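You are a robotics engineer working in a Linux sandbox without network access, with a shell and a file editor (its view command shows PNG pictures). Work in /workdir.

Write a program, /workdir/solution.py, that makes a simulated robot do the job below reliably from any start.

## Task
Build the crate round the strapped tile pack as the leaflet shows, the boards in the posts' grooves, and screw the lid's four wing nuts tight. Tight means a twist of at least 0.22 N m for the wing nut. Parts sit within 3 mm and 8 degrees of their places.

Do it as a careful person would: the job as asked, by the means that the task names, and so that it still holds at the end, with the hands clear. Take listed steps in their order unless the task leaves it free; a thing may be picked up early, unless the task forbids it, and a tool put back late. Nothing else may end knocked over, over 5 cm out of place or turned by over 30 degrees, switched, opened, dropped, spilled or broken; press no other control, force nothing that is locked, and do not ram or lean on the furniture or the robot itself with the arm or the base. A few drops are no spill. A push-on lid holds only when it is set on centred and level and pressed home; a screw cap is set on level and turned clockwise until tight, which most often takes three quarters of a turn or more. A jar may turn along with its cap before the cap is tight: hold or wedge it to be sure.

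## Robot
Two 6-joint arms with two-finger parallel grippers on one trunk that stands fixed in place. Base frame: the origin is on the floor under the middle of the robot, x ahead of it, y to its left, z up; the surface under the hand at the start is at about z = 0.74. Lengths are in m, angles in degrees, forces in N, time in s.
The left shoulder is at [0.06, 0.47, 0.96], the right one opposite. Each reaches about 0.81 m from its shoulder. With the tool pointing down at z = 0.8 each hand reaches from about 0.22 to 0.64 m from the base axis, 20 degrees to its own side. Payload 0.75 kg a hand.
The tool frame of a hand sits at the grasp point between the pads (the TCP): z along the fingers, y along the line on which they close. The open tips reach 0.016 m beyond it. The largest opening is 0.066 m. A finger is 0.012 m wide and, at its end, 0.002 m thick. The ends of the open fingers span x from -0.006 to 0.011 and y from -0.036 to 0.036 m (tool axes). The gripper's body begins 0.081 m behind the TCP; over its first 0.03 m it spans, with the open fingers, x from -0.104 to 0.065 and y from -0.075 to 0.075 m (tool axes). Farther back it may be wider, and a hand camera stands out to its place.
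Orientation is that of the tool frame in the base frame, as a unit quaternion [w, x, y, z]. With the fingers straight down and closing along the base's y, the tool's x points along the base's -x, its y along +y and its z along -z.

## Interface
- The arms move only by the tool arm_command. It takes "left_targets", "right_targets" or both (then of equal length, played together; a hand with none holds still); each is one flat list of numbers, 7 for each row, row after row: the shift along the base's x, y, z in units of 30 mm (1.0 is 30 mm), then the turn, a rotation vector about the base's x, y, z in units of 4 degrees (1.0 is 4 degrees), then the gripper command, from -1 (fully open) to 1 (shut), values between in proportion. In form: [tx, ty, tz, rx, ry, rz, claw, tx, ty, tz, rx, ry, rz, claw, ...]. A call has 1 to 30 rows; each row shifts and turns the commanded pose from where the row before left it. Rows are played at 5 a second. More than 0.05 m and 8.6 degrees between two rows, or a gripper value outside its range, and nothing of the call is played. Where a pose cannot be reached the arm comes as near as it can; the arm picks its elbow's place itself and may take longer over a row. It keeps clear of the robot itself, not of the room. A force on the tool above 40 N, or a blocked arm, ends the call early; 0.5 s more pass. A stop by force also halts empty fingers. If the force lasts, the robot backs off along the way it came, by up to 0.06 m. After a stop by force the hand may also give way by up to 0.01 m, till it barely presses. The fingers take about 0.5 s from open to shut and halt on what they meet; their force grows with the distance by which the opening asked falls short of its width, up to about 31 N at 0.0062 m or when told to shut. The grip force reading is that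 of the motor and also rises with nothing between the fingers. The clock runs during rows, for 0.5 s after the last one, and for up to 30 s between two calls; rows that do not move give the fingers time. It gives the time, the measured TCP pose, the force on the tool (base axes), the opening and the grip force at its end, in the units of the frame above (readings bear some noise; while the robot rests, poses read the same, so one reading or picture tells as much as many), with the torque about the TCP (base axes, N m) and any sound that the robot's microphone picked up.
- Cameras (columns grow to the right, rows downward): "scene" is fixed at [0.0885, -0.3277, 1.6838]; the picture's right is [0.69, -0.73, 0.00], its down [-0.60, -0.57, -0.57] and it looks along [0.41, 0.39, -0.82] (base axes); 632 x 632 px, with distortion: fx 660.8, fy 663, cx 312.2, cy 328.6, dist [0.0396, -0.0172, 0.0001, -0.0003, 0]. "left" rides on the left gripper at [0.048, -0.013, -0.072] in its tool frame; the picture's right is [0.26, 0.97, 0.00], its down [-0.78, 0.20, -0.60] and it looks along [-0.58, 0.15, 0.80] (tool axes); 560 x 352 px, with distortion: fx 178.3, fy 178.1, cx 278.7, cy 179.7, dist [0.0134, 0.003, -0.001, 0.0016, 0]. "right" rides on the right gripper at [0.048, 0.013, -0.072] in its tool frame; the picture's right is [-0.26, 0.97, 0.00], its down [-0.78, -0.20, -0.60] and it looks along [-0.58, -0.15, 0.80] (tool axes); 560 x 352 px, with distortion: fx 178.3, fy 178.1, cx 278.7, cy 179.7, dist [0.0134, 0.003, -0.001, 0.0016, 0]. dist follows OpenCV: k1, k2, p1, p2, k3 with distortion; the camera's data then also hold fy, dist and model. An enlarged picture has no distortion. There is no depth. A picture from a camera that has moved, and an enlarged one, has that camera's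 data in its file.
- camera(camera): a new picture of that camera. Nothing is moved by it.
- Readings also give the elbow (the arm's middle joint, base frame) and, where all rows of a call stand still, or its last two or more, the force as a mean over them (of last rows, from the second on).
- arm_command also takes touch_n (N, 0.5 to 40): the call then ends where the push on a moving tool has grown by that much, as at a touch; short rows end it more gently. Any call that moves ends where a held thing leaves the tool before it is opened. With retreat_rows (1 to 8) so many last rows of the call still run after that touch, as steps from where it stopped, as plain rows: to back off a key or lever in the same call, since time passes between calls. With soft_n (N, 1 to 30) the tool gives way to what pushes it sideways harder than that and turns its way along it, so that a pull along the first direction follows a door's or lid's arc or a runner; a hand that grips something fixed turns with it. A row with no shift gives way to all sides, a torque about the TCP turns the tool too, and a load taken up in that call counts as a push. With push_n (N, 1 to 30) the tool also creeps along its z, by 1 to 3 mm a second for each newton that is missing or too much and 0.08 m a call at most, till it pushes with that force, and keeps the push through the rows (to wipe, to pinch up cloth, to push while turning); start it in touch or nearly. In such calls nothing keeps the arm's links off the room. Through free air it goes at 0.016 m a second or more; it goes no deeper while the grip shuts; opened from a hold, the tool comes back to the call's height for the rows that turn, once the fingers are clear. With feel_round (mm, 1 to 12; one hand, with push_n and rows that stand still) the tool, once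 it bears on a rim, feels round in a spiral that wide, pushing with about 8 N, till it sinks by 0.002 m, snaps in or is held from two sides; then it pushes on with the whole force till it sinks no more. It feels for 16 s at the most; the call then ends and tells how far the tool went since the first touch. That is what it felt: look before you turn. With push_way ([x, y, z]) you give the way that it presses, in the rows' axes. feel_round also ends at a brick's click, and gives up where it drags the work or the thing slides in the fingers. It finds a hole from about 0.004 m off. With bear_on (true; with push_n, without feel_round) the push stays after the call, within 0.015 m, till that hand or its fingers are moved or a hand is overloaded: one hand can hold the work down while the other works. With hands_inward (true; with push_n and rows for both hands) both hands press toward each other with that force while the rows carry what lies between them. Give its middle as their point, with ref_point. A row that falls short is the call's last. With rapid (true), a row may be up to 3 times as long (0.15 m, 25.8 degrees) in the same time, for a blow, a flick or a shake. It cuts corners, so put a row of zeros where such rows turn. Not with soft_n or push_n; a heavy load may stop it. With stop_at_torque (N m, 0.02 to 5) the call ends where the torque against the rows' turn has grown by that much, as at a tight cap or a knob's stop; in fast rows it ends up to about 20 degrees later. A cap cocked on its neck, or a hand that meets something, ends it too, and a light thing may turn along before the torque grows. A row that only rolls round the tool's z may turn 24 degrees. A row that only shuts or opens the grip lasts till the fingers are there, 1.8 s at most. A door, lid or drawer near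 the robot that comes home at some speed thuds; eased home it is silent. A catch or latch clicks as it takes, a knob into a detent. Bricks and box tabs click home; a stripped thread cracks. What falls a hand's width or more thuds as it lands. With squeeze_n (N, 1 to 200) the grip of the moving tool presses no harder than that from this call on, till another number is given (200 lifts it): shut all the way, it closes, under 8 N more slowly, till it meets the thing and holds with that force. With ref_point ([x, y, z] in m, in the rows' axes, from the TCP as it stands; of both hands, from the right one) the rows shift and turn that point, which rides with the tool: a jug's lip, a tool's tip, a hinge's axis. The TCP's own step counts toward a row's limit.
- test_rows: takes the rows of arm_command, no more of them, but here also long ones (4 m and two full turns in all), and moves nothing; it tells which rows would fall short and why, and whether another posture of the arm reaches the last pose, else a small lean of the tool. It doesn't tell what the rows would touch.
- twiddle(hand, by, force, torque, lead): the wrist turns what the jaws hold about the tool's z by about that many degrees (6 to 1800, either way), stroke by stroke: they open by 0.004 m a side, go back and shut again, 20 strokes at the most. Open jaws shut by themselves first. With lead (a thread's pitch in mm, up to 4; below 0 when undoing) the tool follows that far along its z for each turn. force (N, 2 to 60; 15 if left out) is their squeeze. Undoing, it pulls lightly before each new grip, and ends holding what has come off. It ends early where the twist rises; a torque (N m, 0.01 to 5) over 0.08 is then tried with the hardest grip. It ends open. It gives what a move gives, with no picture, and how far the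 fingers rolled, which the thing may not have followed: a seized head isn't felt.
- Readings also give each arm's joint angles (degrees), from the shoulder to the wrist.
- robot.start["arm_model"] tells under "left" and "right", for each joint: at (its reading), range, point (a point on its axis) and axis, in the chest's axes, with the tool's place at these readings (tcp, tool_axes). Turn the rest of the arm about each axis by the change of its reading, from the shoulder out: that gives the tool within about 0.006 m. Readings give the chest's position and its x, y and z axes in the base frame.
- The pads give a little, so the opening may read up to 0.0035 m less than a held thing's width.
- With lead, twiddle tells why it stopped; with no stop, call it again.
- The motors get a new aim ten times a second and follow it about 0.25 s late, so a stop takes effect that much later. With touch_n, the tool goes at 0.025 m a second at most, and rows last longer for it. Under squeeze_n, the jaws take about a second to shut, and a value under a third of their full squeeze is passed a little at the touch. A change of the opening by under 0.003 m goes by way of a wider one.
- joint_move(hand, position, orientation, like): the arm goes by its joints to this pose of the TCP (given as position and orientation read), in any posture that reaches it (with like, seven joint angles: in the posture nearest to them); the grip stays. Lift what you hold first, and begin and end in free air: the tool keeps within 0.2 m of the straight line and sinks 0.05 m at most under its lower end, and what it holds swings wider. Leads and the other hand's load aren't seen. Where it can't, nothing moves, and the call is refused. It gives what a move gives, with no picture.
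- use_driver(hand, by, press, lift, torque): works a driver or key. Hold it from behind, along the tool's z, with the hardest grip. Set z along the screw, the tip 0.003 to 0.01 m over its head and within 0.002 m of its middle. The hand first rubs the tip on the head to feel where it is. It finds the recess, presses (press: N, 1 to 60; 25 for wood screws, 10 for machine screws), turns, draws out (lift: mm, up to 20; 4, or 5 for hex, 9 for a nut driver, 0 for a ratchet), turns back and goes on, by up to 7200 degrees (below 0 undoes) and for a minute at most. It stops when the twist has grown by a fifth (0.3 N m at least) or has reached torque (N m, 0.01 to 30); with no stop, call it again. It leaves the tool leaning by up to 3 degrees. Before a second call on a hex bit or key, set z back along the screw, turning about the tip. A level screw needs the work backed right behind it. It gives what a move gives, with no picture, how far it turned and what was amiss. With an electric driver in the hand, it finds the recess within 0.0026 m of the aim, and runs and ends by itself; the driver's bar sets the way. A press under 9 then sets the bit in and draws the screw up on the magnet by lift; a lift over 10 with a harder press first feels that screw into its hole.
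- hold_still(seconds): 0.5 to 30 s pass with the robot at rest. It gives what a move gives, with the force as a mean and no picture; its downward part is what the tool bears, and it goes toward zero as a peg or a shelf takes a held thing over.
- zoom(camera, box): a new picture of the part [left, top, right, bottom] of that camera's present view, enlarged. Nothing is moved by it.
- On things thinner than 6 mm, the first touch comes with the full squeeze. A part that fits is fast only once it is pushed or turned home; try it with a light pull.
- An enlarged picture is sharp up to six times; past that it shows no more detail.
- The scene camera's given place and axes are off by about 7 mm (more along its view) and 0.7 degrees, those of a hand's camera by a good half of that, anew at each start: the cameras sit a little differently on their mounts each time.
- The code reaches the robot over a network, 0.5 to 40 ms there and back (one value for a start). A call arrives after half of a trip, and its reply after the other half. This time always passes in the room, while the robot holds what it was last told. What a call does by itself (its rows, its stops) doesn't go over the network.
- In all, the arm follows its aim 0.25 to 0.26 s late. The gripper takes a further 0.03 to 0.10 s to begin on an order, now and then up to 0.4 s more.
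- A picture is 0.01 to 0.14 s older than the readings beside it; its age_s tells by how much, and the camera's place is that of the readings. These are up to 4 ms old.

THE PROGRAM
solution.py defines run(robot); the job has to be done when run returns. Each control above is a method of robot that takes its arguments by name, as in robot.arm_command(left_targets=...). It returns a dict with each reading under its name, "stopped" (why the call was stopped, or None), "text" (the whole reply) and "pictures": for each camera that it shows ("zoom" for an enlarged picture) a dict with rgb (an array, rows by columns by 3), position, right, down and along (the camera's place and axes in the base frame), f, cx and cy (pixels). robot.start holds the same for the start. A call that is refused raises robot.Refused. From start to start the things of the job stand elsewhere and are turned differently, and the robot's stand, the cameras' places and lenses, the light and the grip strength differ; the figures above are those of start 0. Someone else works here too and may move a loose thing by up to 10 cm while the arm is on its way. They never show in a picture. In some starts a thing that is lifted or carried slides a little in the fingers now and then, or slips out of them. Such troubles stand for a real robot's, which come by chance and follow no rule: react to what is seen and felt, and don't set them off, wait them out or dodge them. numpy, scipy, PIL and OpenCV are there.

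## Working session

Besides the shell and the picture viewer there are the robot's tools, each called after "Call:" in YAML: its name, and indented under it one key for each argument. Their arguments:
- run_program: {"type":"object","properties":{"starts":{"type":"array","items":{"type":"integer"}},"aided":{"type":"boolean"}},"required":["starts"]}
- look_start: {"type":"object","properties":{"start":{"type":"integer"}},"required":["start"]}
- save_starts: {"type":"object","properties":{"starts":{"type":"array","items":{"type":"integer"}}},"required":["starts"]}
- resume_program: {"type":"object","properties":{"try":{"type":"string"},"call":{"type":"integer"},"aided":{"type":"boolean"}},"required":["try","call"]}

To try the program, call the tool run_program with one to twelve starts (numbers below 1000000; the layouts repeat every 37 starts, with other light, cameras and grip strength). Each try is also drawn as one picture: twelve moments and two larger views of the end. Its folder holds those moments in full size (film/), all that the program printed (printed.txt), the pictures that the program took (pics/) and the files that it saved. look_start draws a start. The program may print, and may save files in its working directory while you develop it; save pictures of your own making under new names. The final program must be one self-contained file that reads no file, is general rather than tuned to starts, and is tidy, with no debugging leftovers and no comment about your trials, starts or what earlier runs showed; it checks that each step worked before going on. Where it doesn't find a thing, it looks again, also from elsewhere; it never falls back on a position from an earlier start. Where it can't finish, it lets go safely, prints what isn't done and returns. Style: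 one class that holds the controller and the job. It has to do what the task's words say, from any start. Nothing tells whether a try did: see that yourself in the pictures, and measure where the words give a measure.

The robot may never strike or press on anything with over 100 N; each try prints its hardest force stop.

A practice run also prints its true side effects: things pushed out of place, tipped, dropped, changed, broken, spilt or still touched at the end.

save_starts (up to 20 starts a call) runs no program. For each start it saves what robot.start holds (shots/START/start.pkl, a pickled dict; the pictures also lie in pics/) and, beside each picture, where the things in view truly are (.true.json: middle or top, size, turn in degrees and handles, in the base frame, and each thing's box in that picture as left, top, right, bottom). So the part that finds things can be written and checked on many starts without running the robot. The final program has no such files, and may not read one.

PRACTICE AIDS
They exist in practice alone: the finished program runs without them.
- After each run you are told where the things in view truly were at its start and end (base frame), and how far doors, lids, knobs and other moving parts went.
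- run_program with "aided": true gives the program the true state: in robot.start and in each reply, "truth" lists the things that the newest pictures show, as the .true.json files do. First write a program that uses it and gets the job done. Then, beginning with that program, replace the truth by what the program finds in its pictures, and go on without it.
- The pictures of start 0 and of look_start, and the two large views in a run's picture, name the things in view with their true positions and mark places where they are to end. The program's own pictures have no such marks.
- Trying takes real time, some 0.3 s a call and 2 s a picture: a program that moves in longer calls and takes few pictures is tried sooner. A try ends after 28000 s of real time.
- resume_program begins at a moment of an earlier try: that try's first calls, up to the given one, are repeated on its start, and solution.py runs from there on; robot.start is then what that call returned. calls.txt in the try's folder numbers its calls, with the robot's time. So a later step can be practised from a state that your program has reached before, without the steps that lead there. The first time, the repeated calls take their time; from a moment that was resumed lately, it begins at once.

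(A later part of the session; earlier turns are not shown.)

Call:
run_program:
  starts: [1,3,4,7,9,11,14,15,17,26]

```text
start 1: the program ran to its end; ended at 1660 s after 1374 calls; force stops 0; side effects: none; picture: runs/042_start1/film.png
truly, at the start (base frame, m): crate base middle [0.324, 0.136, 0.815], turned -166.0 degrees; strapped tile pack middle [0.514, 0.493, 0.79], turned 8.0 degrees; grooved post middle [0.636, 0.379, 0.792], turned 47.0 degrees; grooved post middle [0.483, 0.117, 0.792], turned -117.0 degrees; grooved post middle [0.575, 0.407, 0.792], turned 120.0 degrees; grooved post middle [0.36, 0.355, 0.792], turned 12.0 degrees; long side board middle [0.424, 0.331, 0.774], turned -110.0 degrees; long side board middle [0.462, 0.317, 0.774], turned -110.0 degrees; long side board middle [0.499, 0.304, 0.774], turned -110.0 degrees; long side board middle [0.537, 0.29, 0.774], turned -110.0 degrees; short side board middle [0.272, -0.179, 0.774], turned -12.0 degrees; short side board middle [0.28, -0.139, 0.774], turned -12.0 degrees; short side board middle [0.288, -0.1, 0.774], turned -12.0 degrees; short side board middle [0.296, -0.061, 0.774], turned -12.0 degrees; crate lid middle [0.579, -0.32, 0.756], turned -8.0 degrees; wing nut middle [0.513, -0.177, 0.75], turned 19.0 degrees
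truly, at the end (base frame, m): crate base middle [0.351, 0.021, 0.815], turned 116.0 degrees; strapped tile pack middle [0.351, 0.02, 0.818], turned -64.0 degrees; grooved post middle [0.334, -0.071, 0.82], turned 28.0 degrees; grooved post middle [0.433, -0.023, 0.82], turned 117.0 degrees; grooved post middle [0.366, 0.112, 0.82], turned -153.0 degrees; grooved post middle [0.267, 0.063, 0.82], turned -64.0 degrees; long side board middle [0.301, -0.005, 0.794], turned 117.0 degrees; long side board middle [0.4, 0.044, 0.794], turned 116.0 degrees; long side board middle [0.399, 0.045, 0.846], turned 116.0 degrees; long side board middle [0.301, -0.004, 0.846], turned 117.0 degrees; short side board middle [0.317, 0.087, 0.846], turned -154.0 degrees; short side board middle [0.317, 0.087, 0.794], turned -154.0 degrees; short side board middle [0.384, -0.047, 0.794], turned -154.0 degrees; crate lid middle [0.35, 0.021, 0.888], turned -64.0 degrees; wing nut middle [0.268, 0.063, 0.89], turned -169.0 degrees; wing nut middle [0.51, -0.028, 0.75], turned 172.0 degrees
964 1106s TROUBLE the nut does not go in ['<lambda>', 'fill_seat', 'enter']
1106 1262s TROUBLE the nut does not go in ['<lambda>', 'fill_seat', 'enter']
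1249 1420s TROUBLE the nut does not go in ['<lambda>', 'fill_seat', 'enter']
1356 1605s TROUBLE the crate is not where it was ['<lambda>', 'fill_seat', 'screw_on', 'measure', 'lose']
1372 1650s TROUBLE the crate is not to be seen ['search', 'find_crate']
Not done: the wing nuts, because the crate is not to be seen.
1374 1660s seated 15 cpu 197

start 3: the program ran to its end; ended at 1312 s after 965 calls; force stops 0; side effects: none; picture: runs/042_start3/film.png
truly, at the start (base frame, m): crate base middle [0.564, 0.071, 0.815], turned -57.0 degrees; strapped tile pack middle [0.512, 0.395, 0.79], turned -16.0 degrees; grooved post middle [0.331, 0.03, 0.792], turned -122.0 degrees; grooved post middle [0.67, 0.274, 0.792], turned -17.0 degrees; grooved post middle [0.613, 0.466, 0.792], turned 151.0 degrees; grooved post middle [0.761, 0.374, 0.792], turned -89.0 degrees; long side board middle [0.492, 0.283, 0.774], turned -89.0 degrees; long side board middle [0.532, 0.283, 0.774], turned -89.0 degrees; long side board middle [0.572, 0.284, 0.774], turned -89.0 degrees; long side board middle [0.612, 0.285, 0.774], turned -89.0 degrees; short side board middle [0.389, -0.279, 0.774], turned 20.0 degrees; short side board middle [0.375, -0.242, 0.774], turned 20.0 degrees; short side board middle [0.361, -0.204, 0.774], turned 20.0 degrees; short side board middle [0.348, -0.167, 0.774], turned 20.0 degrees; crate lid middle [0.617, -0.219, 0.756], turned 98.0 degrees; wing nut middle [0.399, -0.045, 0.75], turned 144.0 degrees
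truly, at the end (base frame, m): crate base middle [0.497, -0.049, 0.815], turned 160.0 degrees; strapped tile pack middle [0.497, -0.049, 0.818], turned 160.0 degrees; grooved post middle [0.586, -0.022, 0.82], turned 159.0 degrees; grooved post middle [0.446, 0.028, 0.82], turned -105.0 degrees; grooved post middle [0.549, -0.125, 0.82], turned 65.0 degrees; grooved post middle [0.408, -0.075, 0.82], turned -20.0 degrees; long side board middle [0.516, 0.003, 0.846], turned 160.0 degrees; long side board middle [0.479, -0.099, 0.794], turned -19.0 degrees; long side board middle [0.516, 0.004, 0.794], turned -20.0 degrees; long side board middle [0.479, -0.099, 0.846], turned 161.0 degrees; short side board middle [0.568, -0.074, 0.846], turned 71.0 degrees; short side board middle [0.428, -0.023, 0.846], turned 69.0 degrees; short side board middle [0.568, -0.074, 0.794], turned -109.0 degrees; short side board middle [0.428, -0.023, 0.794], turned 69.0 degrees; crate lid middle [0.497, -0.048, 0.888], turned -19.0 degrees; wing nut middle [0.408, -0.075, 0.89], turned 115.0 degrees
906 1163s TROUBLE the crate is not where it was ['<lambda>', 'fill_seat', 'screw_on', 'measure', 'lose']
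921 1199s TROUBLE the crate is not to be seen ['search', 'find_crate']
935 1234s TROUBLE the crate is not to be seen ['search', 'find_crate']
949 1268s TROUBLE the crate is not to be seen ['search', 'find_crate']
963 1302s TROUBLE the crate is not to be seen ['search', 'find_crate']
Not done: the wing nuts, because the crate is not to be seen.
965 1312s seated 15 cpu 171

start 4: the program ran to its end; ended at 1299 s after 978 calls; force stops 4, the hardest at 40 N; side effects: none; picture: runs/042_start4/film.png
truly, at the start (base frame, m): crate base middle [0.601, 0.061, 0.815], turned -89.0 degrees; strapped tile pack middle [0.554, 0.482, 0.79], turned 1.0 degrees; grooved post middle [0.683, 0.257, 0.792], turned 146.0 degrees; grooved post middle [0.478, 0.036, 0.792], turned -11.0 degrees; grooved post middle [0.382, 0.142, 0.792], turned 43.0 degrees; grooved post middle [0.361, 0.326, 0.792], turned -13.0 degrees; long side board middle [0.501, 0.317, 0.774], turned -113.0 degrees; long side board middle [0.538, 0.301, 0.774], turned -113.0 degrees; long side board middle [0.575, 0.286, 0.774], turned -113.0 degrees; long side board middle [0.612, 0.27, 0.774], turned -113.0 degrees; short side board middle [0.377, -0.173, 0.774], turned 12.0 degrees; short side board middle [0.369, -0.134, 0.774], turned 12.0 degrees; short side board middle [0.36, -0.095, 0.774], turned 12.0 degrees; short side board middle [0.352, -0.056, 0.774], turned 12.0 degrees; crate lid middle [0.56, -0.195, 0.756], turned -105.0 degrees; wing nut middle [0.676, -0.439, 0.75], turned 18.0 degrees
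truly, at the end (base frame, m): crate base middle [0.341, 0.155, 0.815], turned -89.0 degrees; strapped tile pack middle [0.341, 0.155, 0.818], turned 91.0 degrees; grooved post middle [0.398, 0.081, 0.82], turned 90.0 degrees; grooved post middle [0.284, 0.229, 0.82], turned -88.0 degrees; grooved post middle [0.394, 0.23, 0.82], turned -179.0 degrees; grooved post middle [0.288, 0.079, 0.82], turned 1.0 degrees; long side board middle [0.396, 0.156, 0.794], turned 91.0 degrees; long side board middle [0.286, 0.153, 0.794], turned 91.0 degrees; long side board middle [0.286, 0.155, 0.846], turned -89.0 degrees; long side board middle [0.395, 0.156, 0.846], turned -88.0 degrees; short side board middle [0.34, 0.23, 0.794], turned -179.0 degrees; short side board middle [0.343, 0.08, 0.846], turned -178.0 degrees; short side board middle [0.339, 0.23, 0.846], turned 1.0 degrees; short side board middle [0.343, 0.08, 0.794], turned -179.0 degrees; crate lid middle [0.341, 0.156, 0.888], turned -89.0 degrees; wing nut middle [0.676, -0.439, 0.75], turned 18.0 degrees
650 846s TROUBLE the right arm met something ['<lambda>', 'fill_seat', 'enter', 'come_over']
674 887s TROUBLE the right arm was stopped on its way ['<lambda>', 'fill_seat', 'approach', 'travel']
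976 1262s TROUBLE there is no way to bring the nut into reach ['<lambda>', 'fill_seat', 'relay']
976 1262s TROUBLE there is no way to bring the nut into reach ['<lambda>', 'fill_seat', 'relay']
976 1262s TROUBLE there is no way to bring the nut into reach ['<lambda>', 'fill_seat', 'relay']
976 1262s TROUBLE there is no way to bring the nut into reach ['<lambda>', 'fill_seat', 'relay']
976 1262s TROUBLE there is no way to bring the nut into reach ['<lambda>', 'fill_seat', 'relay']
Not done: the wing nuts, because there is no way to bring the nut into reach.
978 1299s seated 14 cpu 141

start 7: the program ran to its end; ended at 953 s after 753 calls; force stops 6, the hardest at 40 N; side effects: none; picture: runs/042_start7/film.png
truly, at the start (base frame, m): crate base middle [0.474, 0.024, 0.815], turned -86.0 degrees; strapped tile pack middle [0.455, 0.399, 0.79], turned 13.0 degrees; grooved post middle [0.342, 0.228, 0.792], turned 138.0 degrees; grooved post middle [0.311, -0.017, 0.792], turned -43.0 degrees; grooved post middle [0.674, 0.326, 0.792], turned -129.0 degrees; grooved post middle [0.422, 0.175, 0.792], turned 73.0 degrees; long side board middle [0.432, 0.284, 0.774], turned -83.0 degrees; long side board middle [0.472, 0.289, 0.774], turned -83.0 degrees; long side board middle [0.512, 0.293, 0.774], turned -83.0 degrees; long side board middle [0.551, 0.298, 0.774], turned -83.0 degrees; short side board middle [0.339, -0.24, 0.774], turned 14.0 degrees; short side board middle [0.329, -0.201, 0.774], turned 14.0 degrees; short side board middle [0.32, -0.162, 0.774], turned 14.0 degrees; short side board middle [0.31, -0.123, 0.774], turned 14.0 degrees; crate lid middle [0.493, -0.234, 0.756], turned -80.0 degrees; wing nut middle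 [0.657, -0.317, 0.75], turned 2.0 degrees
truly, at the end (base frame, m): crate base middle [0.29, 0.047, 0.815], turned -69.0 degrees; strapped tile pack middle [0.291, 0.047, 0.818], turned 111.0 degrees; grooved post middle [0.313, 0.136, 0.82], turned -164.0 degrees; grooved post middle [0.266, -0.043, 0.82], turned 22.0 degrees; grooved post middle [0.368, -0.004, 0.82], turned 111.0 degrees; grooved post middle [0.211, 0.097, 0.82], turned -69.0 degrees; long side board middle [0.429, 0.284, 0.774], turned -83.0 degrees; long side board middle [0.469, 0.289, 0.774], turned -83.0 degrees; long side board middle [0.339, 0.067, 0.877], turned 113.0 degrees; long side board middle [0.238, 0.027, 0.794], turned -69.0 degrees; short side board middle [0.262, 0.118, 0.794], turned 21.0 degrees; short side board middle [0.317, -0.023, 0.846], turned 21.0 degrees; short side board middle [0.317, -0.023, 0.794], turned 21.0 degrees; short side board middle [0.499, 0.116, 0.744], turned 111.0 degrees; crate lid middle [0.493, -0.234, 0.756], turned -80.0 degrees; wing nut middle [0.657, -0.317, 0.75], turned 2.0 degrees
360 468s TROUBLE the right arm was stopped on its way ['<lambda>', 'fill_seat', 'approach', 'travel']
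632 787s TROUBLE the crate is not where it was ['<lambda>', 'fill_seat', 'let_down', 'measure', 'lose']
711 900s TROUBLE the crate is not where it was ['<lambda>', 'fill_seat', 'enter', 'measure', 'lose']
733 937s TROUBLE it found no way there; nothing moved ['search', 'find_crate', 'look_down', 'travel', 'renew_aim', 'g', 'call', '_answer']
743 948s TROUBLE the short board is not where it was ['<lambda>', 'fill_seat', 'pick', 'grasp', 'refit', 'lose']
745 950s TROUBLE it found no way there; nothing moved ['search', 'take_stock', 'look_down', 'travel', 'renew_aim', 'g', 'call', '_answer']
747 952s TROUBLE it found no way there; nothing moved ['search', 'take_stock', 'look_down', 'travel', 'renew_aim', 'g', 'call', '_answer']
Not done: the upper boards, the lid, the wing nuts, because it found no way there; nothing moved.
749 953s TROUBLE it found no way there; nothing moved ['stand_clear', 'park', 'travel', 'renew_aim', 'g', 'call', '_answer']
750 953s TROUBLE it found no way there; nothing moved ['stand_clear', 'park', 'travel', 'renew_aim', 'g', 'call', '_answer']
751 953s TROUBLE it found no way there; nothing moved ['stand_clear', 'park', 'travel', 'renew_aim', 'g', 'call', '_answer']
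752 953s TROUBLE it found no way there; nothing moved ['stand_clear', 'park', 'travel', 'renew_aim', 'g', 'call', '_answer']
753 953s TROUBLE it found no way there; nothing moved ['stand_clear', 'park', 'travel', 'renew_aim', 'g', 'call', '_answer']
The hands are not parked, because it found no way there; nothing moved.
753 953s seated 10 cpu 99

start 9: the program ran to its end; ended at 1481 s after 1213 calls; force stops 0; side effects: none; picture: runs/042_start9/film.png
truly, at the start (base frame, m): crate base middle [0.471, 0.02, 0.815], turned 170.0 degrees; strapped tile pack middle [0.513, 0.382, 0.79], turned 5.0 degrees; grooved post middle [0.261, 0.045, 0.792], turned 46.0 degrees; grooved post middle [0.343, 0.346, 0.792], turned 138.0 degrees; grooved post middle [0.66, 0.288, 0.792], turned -168.0 degrees; grooved post middle [0.327, 0.159, 0.792], turned 84.0 degrees; long side board middle [0.404, 0.226, 0.774], turned -84.0 degrees; long side board middle [0.444, 0.23, 0.774], turned -84.0 degrees; long side board middle [0.483, 0.234, 0.774], turned -84.0 degrees; long side board middle [0.523, 0.238, 0.774], turned -84.0 degrees; short side board middle [0.304, -0.257, 0.774], turned -1.0 degrees; short side board middle [0.305, -0.217, 0.774], turned -1.0 degrees; short side board middle [0.306, -0.177, 0.774], turned -1.0 degrees; short side board middle [0.307, -0.137, 0.774], turned -1.0 degrees; crate lid middle [0.579, -0.359, 0.756], turned 175.0 degrees; wing nut middle [0.323, -0.475, 0.75], turned 88.0 degrees
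truly, at the end (base frame, m): crate base middle [0.331, 0.011, 0.815], turned 174.0 degrees; strapped tile pack middle [0.332, 0.011, 0.818], turned -6.0 degrees; grooved post middle [0.252, -0.035, 0.82], turned -4.0 degrees; grooved post middle [0.412, 0.059, 0.82], turned 174.0 degrees; grooved post middle [0.401, -0.051, 0.82], turned 86.0 degrees; grooved post middle [0.262, 0.074, 0.82], turned -96.0 degrees; long side board middle [0.337, 0.066, 0.794], turned 174.0 degrees; long side board middle [0.326, -0.043, 0.794], turned 173.0 degrees; long side board middle [0.481, 0.235, 0.774], turned -84.0 degrees; long side board middle [0.336, 0.066, 0.846], turned 174.0 degrees; short side board middle [0.257, 0.02, 0.846], turned -95.0 degrees; short side board middle [0.405, 0.004, 0.794], turned -96.0 degrees; short side board middle [0.257, 0.02, 0.794], turned -95.0 degrees; crate lid middle [0.579, -0.359, 0.756], turned 175.0 degrees; wing nut middle [0.323, -0.475, 0.75], turned 88.0 degrees; wing nut middle [0.403, -0.473, 0.75], turned 128.0 degrees
590 730s TROUBLE the crate is not where it was ['<lambda>', 'fill_seat', 'enter', 'measure', 'lose']
620 775s TROUBLE the crate is not where it was ['<lambda>', 'fill_seat', 'enter', 'measure', 'lose']
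713 889s TROUBLE the long board is not where it was ['<lambda>', 'fill_seat', 'pick', 'grasp', 'refit', 'lose']
840 1039s TROUBLE not all parts are to be seen: long board ['search', 'survey']
964 1188s TROUBLE not all parts are to be seen: long board ['search', 'survey']
1090 1336s TROUBLE not all parts are to be seen: long board ['search', 'survey']
1213 1481s TROUBLE not all parts are to be seen: long board ['search', 'survey']
Not done: the upper boards, the lid, the wing nuts, because not all parts are to be seen: long board.
1213 1481s seated 12 cpu 159

start 11: the program ran to its end; ended at 1183 s after 874 calls; force stops 0; side effects: none; picture: runs/042_start11/film.png
truly, at the start (base frame, m): crate base middle [0.402, 0.054, 0.815], turned -39.0 degrees; strapped tile pack middle [0.529, 0.463, 0.79], turned 7.0 degrees; grooved post middle [0.653, 0.114, 0.792], turned 7.0 degrees; grooved post middle [0.663, 0.35, 0.792], turned -39.0 degrees; grooved post middle [0.319, 0.285, 0.792], turned 102.0 degrees; grooved post middle [0.307, 0.481, 0.792], turned 47.0 degrees; long side board middle [0.46, 0.298, 0.774], turned -65.0 degrees; long side board middle [0.496, 0.314, 0.774], turned -65.0 degrees; long side board middle [0.533, 0.331, 0.774], turned -65.0 degrees; long side board middle [0.569, 0.348, 0.774], turned -65.0 degrees; short side board middle [0.354, -0.253, 0.774], turned 3.0 degrees; short side board middle [0.352, -0.213, 0.774], turned 3.0 degrees; short side board middle [0.35, -0.173, 0.774], turned 3.0 degrees; short side board middle [0.348, -0.133, 0.774], turned 3.0 degrees; crate lid middle [0.526, -0.19, 0.756], turned -89.0 degrees; wing nut middle [0.41, -0.468, 0.75], turned -43.0 degrees
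truly, at the end (base frame, m): crate base middle [0.461, -0.078, 0.815], turned 126.0 degrees; strapped tile pack middle [0.46, -0.078, 0.818], turned 126.0 degrees; grooved post middle [0.373, -0.051, 0.82], turned -50.0 degrees; grooved post middle [0.46, 0.015, 0.82], turned -143.0 degrees; grooved post middle [0.461, -0.172, 0.82], turned 36.0 degrees; grooved post middle [0.549, -0.106, 0.82], turned 125.0 degrees; long side board middle [0.418, -0.111, 0.846], turned 126.0 degrees; long side board middle [0.417, -0.111, 0.794], turned 126.0 degrees; long side board middle [0.504, -0.045, 0.794], turned 126.0 degrees; long side board middle [0.505, -0.046, 0.846], turned 127.0 degrees; short side board middle [0.416, -0.018, 0.846], turned -143.0 degrees; short side board middle [0.505, -0.139, 0.794], turned 37.0 degrees; short side board middle [0.416, -0.018, 0.794], turned -143.0 degrees; short side board middle [0.505, -0.139, 0.846], turned 37.0 degrees; crate lid middle [0.46, -0.079, 0.888], turned 126.0 degrees; wing nut middle [0.372, -0.05, 0.89], turned 115.0 degrees
815 1035s TROUBLE the crate is not where it was ['<lambda>', 'fill_seat', 'screw_on', 'measure', 'lose']
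830 1070s TROUBLE the crate is not to be seen ['search', 'find_crate']
844 1105s TROUBLE the crate is not to be seen ['search', 'find_crate']
858 1139s TROUBLE the crate is not to be seen ['search', 'find_crate']
872 1173s TROUBLE the crate is not to be seen ['search', 'find_crate']
Not done: the wing nuts, because the crate is not to be seen.
874 1183s seated 15 cpu 163

start 14: the program ran to its end; ended at 1154 s after 852 calls; force stops 0; side effects: none; picture: runs/042_start14/film.png
truly, at the start (base frame, m): crate base middle [0.556, 0.111, 0.815], turned 94.0 degrees; strapped tile pack middle [0.558, 0.531, 0.79], turned -30.0 degrees; grooved post middle [0.374, 0.357, 0.792], turned -50.0 degrees; grooved post middle [0.429, 0.507, 0.792], turned 178.0 degrees; grooved post middle [0.313, 0.263, 0.792], turned 11.0 degrees; grooved post middle [0.419, 0.68, 0.792], turned 14.0 degrees; long side board middle [0.481, 0.362, 0.774], turned -121.0 degrees; long side board middle [0.515, 0.341, 0.774], turned -121.0 degrees; long side board middle [0.549, 0.321, 0.774], turned -121.0 degrees; long side board middle [0.584, 0.3, 0.774], turned -121.0 degrees; short side board middle [0.297, -0.166, 0.774], turned -23.0 degrees; short side board middle [0.313, -0.13, 0.774], turned -23.0 degrees; short side board middle [0.329, -0.093, 0.774], turned -23.0 degrees; short side board middle [0.344, -0.056, 0.774], turned -23.0 degrees; crate lid middle [0.509, -0.136, 0.756], turned -1.0 degrees; wing nut middle [0.704, -0.268, 0.75], turned -20.0 degrees
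truly, at the end (base frame, m): crate base middle [0.318, 0.123, 0.815], turned 90.0 degrees; strapped tile pack middle [0.318, 0.123, 0.818], turned 90.0 degrees; grooved post middle [0.263, 0.198, 0.82], turned -90.0 degrees; grooved post middle [0.263, 0.048, 0.82], turned 0.0 degrees; grooved post middle [0.373, 0.198, 0.82], turned 178.0 degrees; grooved post middle [0.373, 0.048, 0.82], turned 88.0 degrees; long side board middle [0.373, 0.123, 0.794], turned 90.0 degrees; long side board middle [0.263, 0.123, 0.794], turned 90.0 degrees; long side board middle [0.372, 0.123, 0.846], turned -90.0 degrees; long side board middle [0.262, 0.123, 0.846], turned 90.0 degrees; short side board middle [0.318, 0.198, 0.846], turned -180.0 degrees; short side board middle [0.318, 0.049, 0.846], turned 180.0 degrees; short side board middle [0.318, 0.048, 0.794], turned 0.0 degrees; short side board middle [0.318, 0.198, 0.794], turned 0.0 degrees; crate lid middle [0.318, 0.124, 0.888], turned 90.0 degrees; wing nut middle [0.704, -0.268, 0.75], turned -20.0 degrees
785 1006s TROUBLE the crate is not where it was ['<lambda>', 'fill_seat', 'enter', 'measure', 'lose']
811 1061s TROUBLE the crate is not to be seen ['search', 'find_crate']
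824 1088s TROUBLE the crate is not to be seen ['search', 'find_crate']
837 1116s TROUBLE the crate is not to be seen ['search', 'find_crate']
850 1144s TROUBLE the crate is not to be seen ['search', 'find_crate']
Not done: the wing nuts, because the crate is not to be seen.
852 1154s seated 14 cpu 150

start 15: the program ran to its end; ended at 534 s after 394 calls; force stops 10, the hardest at 40 N; side effects: none; picture: runs/042_start15/film.png
truly, at the start (base frame, m): crate base middle [0.346, -0.008, 0.815], turned -179.0 degrees; strapped tile pack middle [0.417, 0.35, 0.79], turned 13.0 degrees; grooved post middle [0.276, 0.133, 0.792], turned -165.0 degrees; grooved post middle [0.578, 0.361, 0.792], turned 174.0 degrees; grooved post middle [0.328, 0.341, 0.792], turned 24.0 degrees; grooved post middle [0.664, 0.396, 0.792], turned 76.0 degrees; long side board middle [0.411, 0.187, 0.774], turned -118.0 degrees; long side board middle [0.447, 0.168, 0.774], turned -118.0 degrees; long side board middle [0.482, 0.15, 0.774], turned -118.0 degrees; long side board middle [0.518, 0.131, 0.774], turned -118.0 degrees; short side board middle [0.314, -0.26, 0.774], turned -9.0 degrees; short side board middle [0.32, -0.22, 0.774], turned -9.0 degrees; short side board middle [0.327, -0.181, 0.774], turned -9.0 degrees; short side board middle [0.333, -0.141, 0.774], turned -9.0 degrees; crate lid middle [0.506, -0.243, 0.756], turned 83.0 degrees; wing nut middle [0.375, -0.435, 0.75], turned 109.0 degrees
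truly, at the end (base frame, m): crate base middle [0.346, -0.007, 0.815], turned -179.0 degrees; strapped tile pack middle [0.347, -0.006, 0.818], turned -179.0 degrees; grooved post middle [0.27, 0.047, 0.82], turned -89.0 degrees; grooved post middle [0.357, 0.351, 0.792], turned -1.0 degrees; grooved post middle [0.42, 0.049, 0.82], turned -179.0 degrees; grooved post middle [0.271, -0.063, 0.82], turned 1.0 degrees; long side board middle [0.411, 0.187, 0.774], turned -118.0 degrees; long side board middle [0.447, 0.168, 0.774], turned -118.0 degrees; long side board middle [0.482, 0.15, 0.774], turned -118.0 degrees; long side board middle [0.518, 0.131, 0.774], turned -118.0 degrees; short side board middle [0.314, -0.26, 0.774], turned -9.0 degrees; short side board middle [0.32, -0.22, 0.774], turned -9.0 degrees; short side board middle [0.327, -0.181, 0.774], turned -9.0 degrees; short side board middle [0.333, -0.141, 0.774], turned -9.0 degrees; crate lid middle [0.506, -0.243, 0.756], turned 83.0 degrees; wing nut middle [0.375, -0.435, 0.75], turned 109.0 degrees
237 293s TROUBLE the left arm was stopped on its way ['<lambda>', 'fill_seat', 'approach', 'travel']
303 386s TROUBLE the left arm met something ['<lambda>', 'fill_seat', 'enter', 'come_over']
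327 425s TROUBLE the left arm was stopped on its way ['<lambda>', 'fill_seat', 'approach', 'travel']
351 463s TROUBLE the left arm was stopped on its way ['<lambda>', 'fill_seat', 'approach', 'travel']
355 468s TROUBLE the left arm was stopped on its way ['empty_hands', 'set_down', 'travel']
380 509s TROUBLE the left arm was stopped on its way ['<lambda>', 'fill_seat', 'approach', 'travel']
Not done: the posts, the lower boards, the upper boards, the lid, the wing nuts, because the left arm was stopped on its way.
394 534s seated 4 cpu 51

start 17: the program ran to its end; ended at 652 s after 472 calls; force stops 3, the hardest at 40 N; side effects: cr post3 is still touched; picture: runs/042_start17/film.png
truly, at the start (base frame, m): crate base middle [0.438, -0.045, 0.815], turned -77.0 degrees; strapped tile pack middle [0.431, 0.342, 0.79], turned -7.0 degrees; grooved post middle [0.22, 0.058, 0.792], turned 82.0 degrees; grooved post middle [0.52, 0.304, 0.792], turned 140.0 degrees; grooved post middle [0.27, 0.133, 0.792], turned -56.0 degrees; grooved post middle [0.333, 0.34, 0.792], turned 178.0 degrees; long side board middle [0.342, 0.188, 0.774], turned -82.0 degrees; long side board middle [0.382, 0.194, 0.774], turned -82.0 degrees; long side board middle [0.421, 0.199, 0.774], turned -82.0 degrees; long side board middle [0.461, 0.204, 0.774], turned -82.0 degrees; short side board middle [0.321, -0.33, 0.774], turned 17.0 degrees; short side board middle [0.31, -0.292, 0.774], turned 17.0 degrees; short side board middle [0.298, -0.253, 0.774], turned 17.0 degrees; short side board middle [0.287, -0.215, 0.774], turned 17.0 degrees; crate lid middle [0.517, -0.33, 0.756], turned -83.0 degrees; wing nut middle [0.469, -0.525, 0.75], turned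 29.0 degrees
truly, at the end (base frame, m): crate base middle [0.355, -0.019, 0.815], turned -82.0 degrees; strapped tile pack middle [0.355, -0.02, 0.818], turned -82.0 degrees; grooved post middle [0.29, 0.048, 0.82], turned -82.0 degrees; grooved post middle [0.264, -0.083, 0.775], turned 8.0 degrees; grooved post middle [0.398, 0.063, 0.82], turned -172.0 degrees; grooved post middle [0.225, -0.043, 0.783], turned -87.0 degrees; long side board middle [0.342, 0.188, 0.774], turned -82.0 degrees; long side board middle [0.382, 0.194, 0.774], turned -82.0 degrees; long side board middle [0.421, 0.199, 0.774], turned -82.0 degrees; long side board middle [0.461, 0.204, 0.774], turned -82.0 degrees; short side board middle [0.321, -0.33, 0.774], turned 17.0 degrees; short side board middle [0.31, -0.292, 0.774], turned 17.0 degrees; short side board middle [0.298, -0.253, 0.774], turned 17.0 degrees; short side board middle [0.287, -0.215, 0.774], turned 17.0 degrees; crate lid middle [0.517, -0.33, 0.756], turned -83.0 degrees; wing nut middle [0.469, -0.525, 0.75], turned 29.0 degrees
324 430s TROUBLE the left arm met something ['<lambda>', 'fill_seat', 'relay', 'set_down', 'come_over']
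354 485s TROUBLE the left arm met something ['<lambda>', 'fill_seat', 'relay', 'set_down', 'come_over']
367 509s TROUBLE the post is not where it was ['empty_hands', 'set_down', 'refit', 'lose']
398 560s TROUBLE the post is not where it was ['<lambda>', 'fill_seat', 'relay', 'set_down', 'refit', 'lose']
469 647s TROUBLE no free way for the right arm ['search', 'survey', 'take_stock', 'look_down', 'travel']
Not done: the posts, the lower boards, the upper boards, the lid, the wing nuts, because no free way for the right arm.
472 652s seated 4 cpu 76

start 26: the program ran to its end; ended at 1495 s after 1129 calls; force stops 3, the hardest at 49 N; side effects: none; picture: runs/042_start26/film.png
truly, at the start (base frame, m): crate base middle [0.507, -0.04, 0.815], turned 26.0 degrees; strapped tile pack middle [0.588, 0.297, 0.79], turned -21.0 degrees; grooved post middle [0.285, 0.246, 0.792], turned -133.0 degrees; grooved post middle [0.268, -0.008, 0.792], turned 109.0 degrees; grooved post middle [0.34, 0.031, 0.792], turned -127.0 degrees; grooved post middle [0.345, 0.319, 0.792], turned 154.0 degrees; long side board middle [0.407, 0.161, 0.774], turned -91.0 degrees; long side board middle [0.447, 0.16, 0.774], turned -91.0 degrees; long side board middle [0.487, 0.16, 0.774], turned -91.0 degrees; long side board middle [0.527, 0.159, 0.774], turned -91.0 degrees; short side board middle [0.367, -0.316, 0.774], turned 34.0 degrees; short side board middle [0.344, -0.283, 0.774], turned 34.0 degrees; short side board middle [0.322, -0.25, 0.774], turned 34.0 degrees; short side board middle [0.3, -0.216, 0.774], turned 34.0 degrees; crate lid middle [0.522, -0.268, 0.756], turned -88.0 degrees; wing nut middle [0.446, -0.469, 0.75], turned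 113.0 degrees
truly, at the end (base frame, m): crate base middle [0.314, 0.003, 0.815], turned 86.0 degrees; strapped tile pack middle [0.314, 0.002, 0.818], turned -94.0 degrees; grooved post middle [0.362, -0.076, 0.82], turned 88.0 degrees; grooved post middle [0.264, 0.081, 0.82], turned -95.0 degrees; grooved post middle [0.373, 0.074, 0.82], turned 179.0 degrees; grooved post middle [0.253, -0.068, 0.82], turned -4.0 degrees; long side board middle [0.258, 0.006, 0.794], turned 86.0 degrees; long side board middle [0.368, -0.001, 0.794], turned 85.0 degrees; long side board middle [0.258, 0.006, 0.846], turned 86.0 degrees; long side board middle [0.368, -0.001, 0.846], turned -95.0 degrees; short side board middle [0.319, 0.077, 0.794], turned -4.0 degrees; short side board middle [0.307, -0.072, 0.794], turned 176.0 degrees; short side board middle [0.319, 0.077, 0.846], turned -4.0 degrees; crate lid middle [0.314, 0.004, 0.888], turned -95.0 degrees; wing nut middle [0.253, -0.068, 0.896], turned -3.0 degrees; wing nut middle [0.508, -0.151, 0.75], turned 89.0 degrees
401 479s TROUBLE the left arm was stopped on its way ['<lambda>', 'fill_seat', 'approach', 'travel']
405 484s TROUBLE the left arm was stopped on its way ['empty_hands', 'set_down', 'travel']
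691 830s TROUBLE the short board is not where it was ['<lambda>', 'fill_seat', 'pick', 'grasp', 'refit', 'lose']
1073 1380s TROUBLE the nut does not get tight ['<lambda>', 'fill_seat', 'screw_on', 'tighten']
1077 1392s TROUBLE the nut is not where it was ['<lambda>', 'fill_seat', 'pick', 'grasp', 'refit', 'lose']
1082 1402s TROUBLE the right arm was stopped on its way ['<lambda>', 'fill_seat', 'pick', 'hover', 'travel']
1103 1432s TROUBLE the crate is not where it was ['<lambda>', 'fill_seat', 'enter', 'measure', 'lose']
1127 1485s TROUBLE the crate is not to be seen ['search', 'find_crate']
Not done: the wing nuts, because the crate is not to be seen.
1129 1495s seated 15 cpu 146
```

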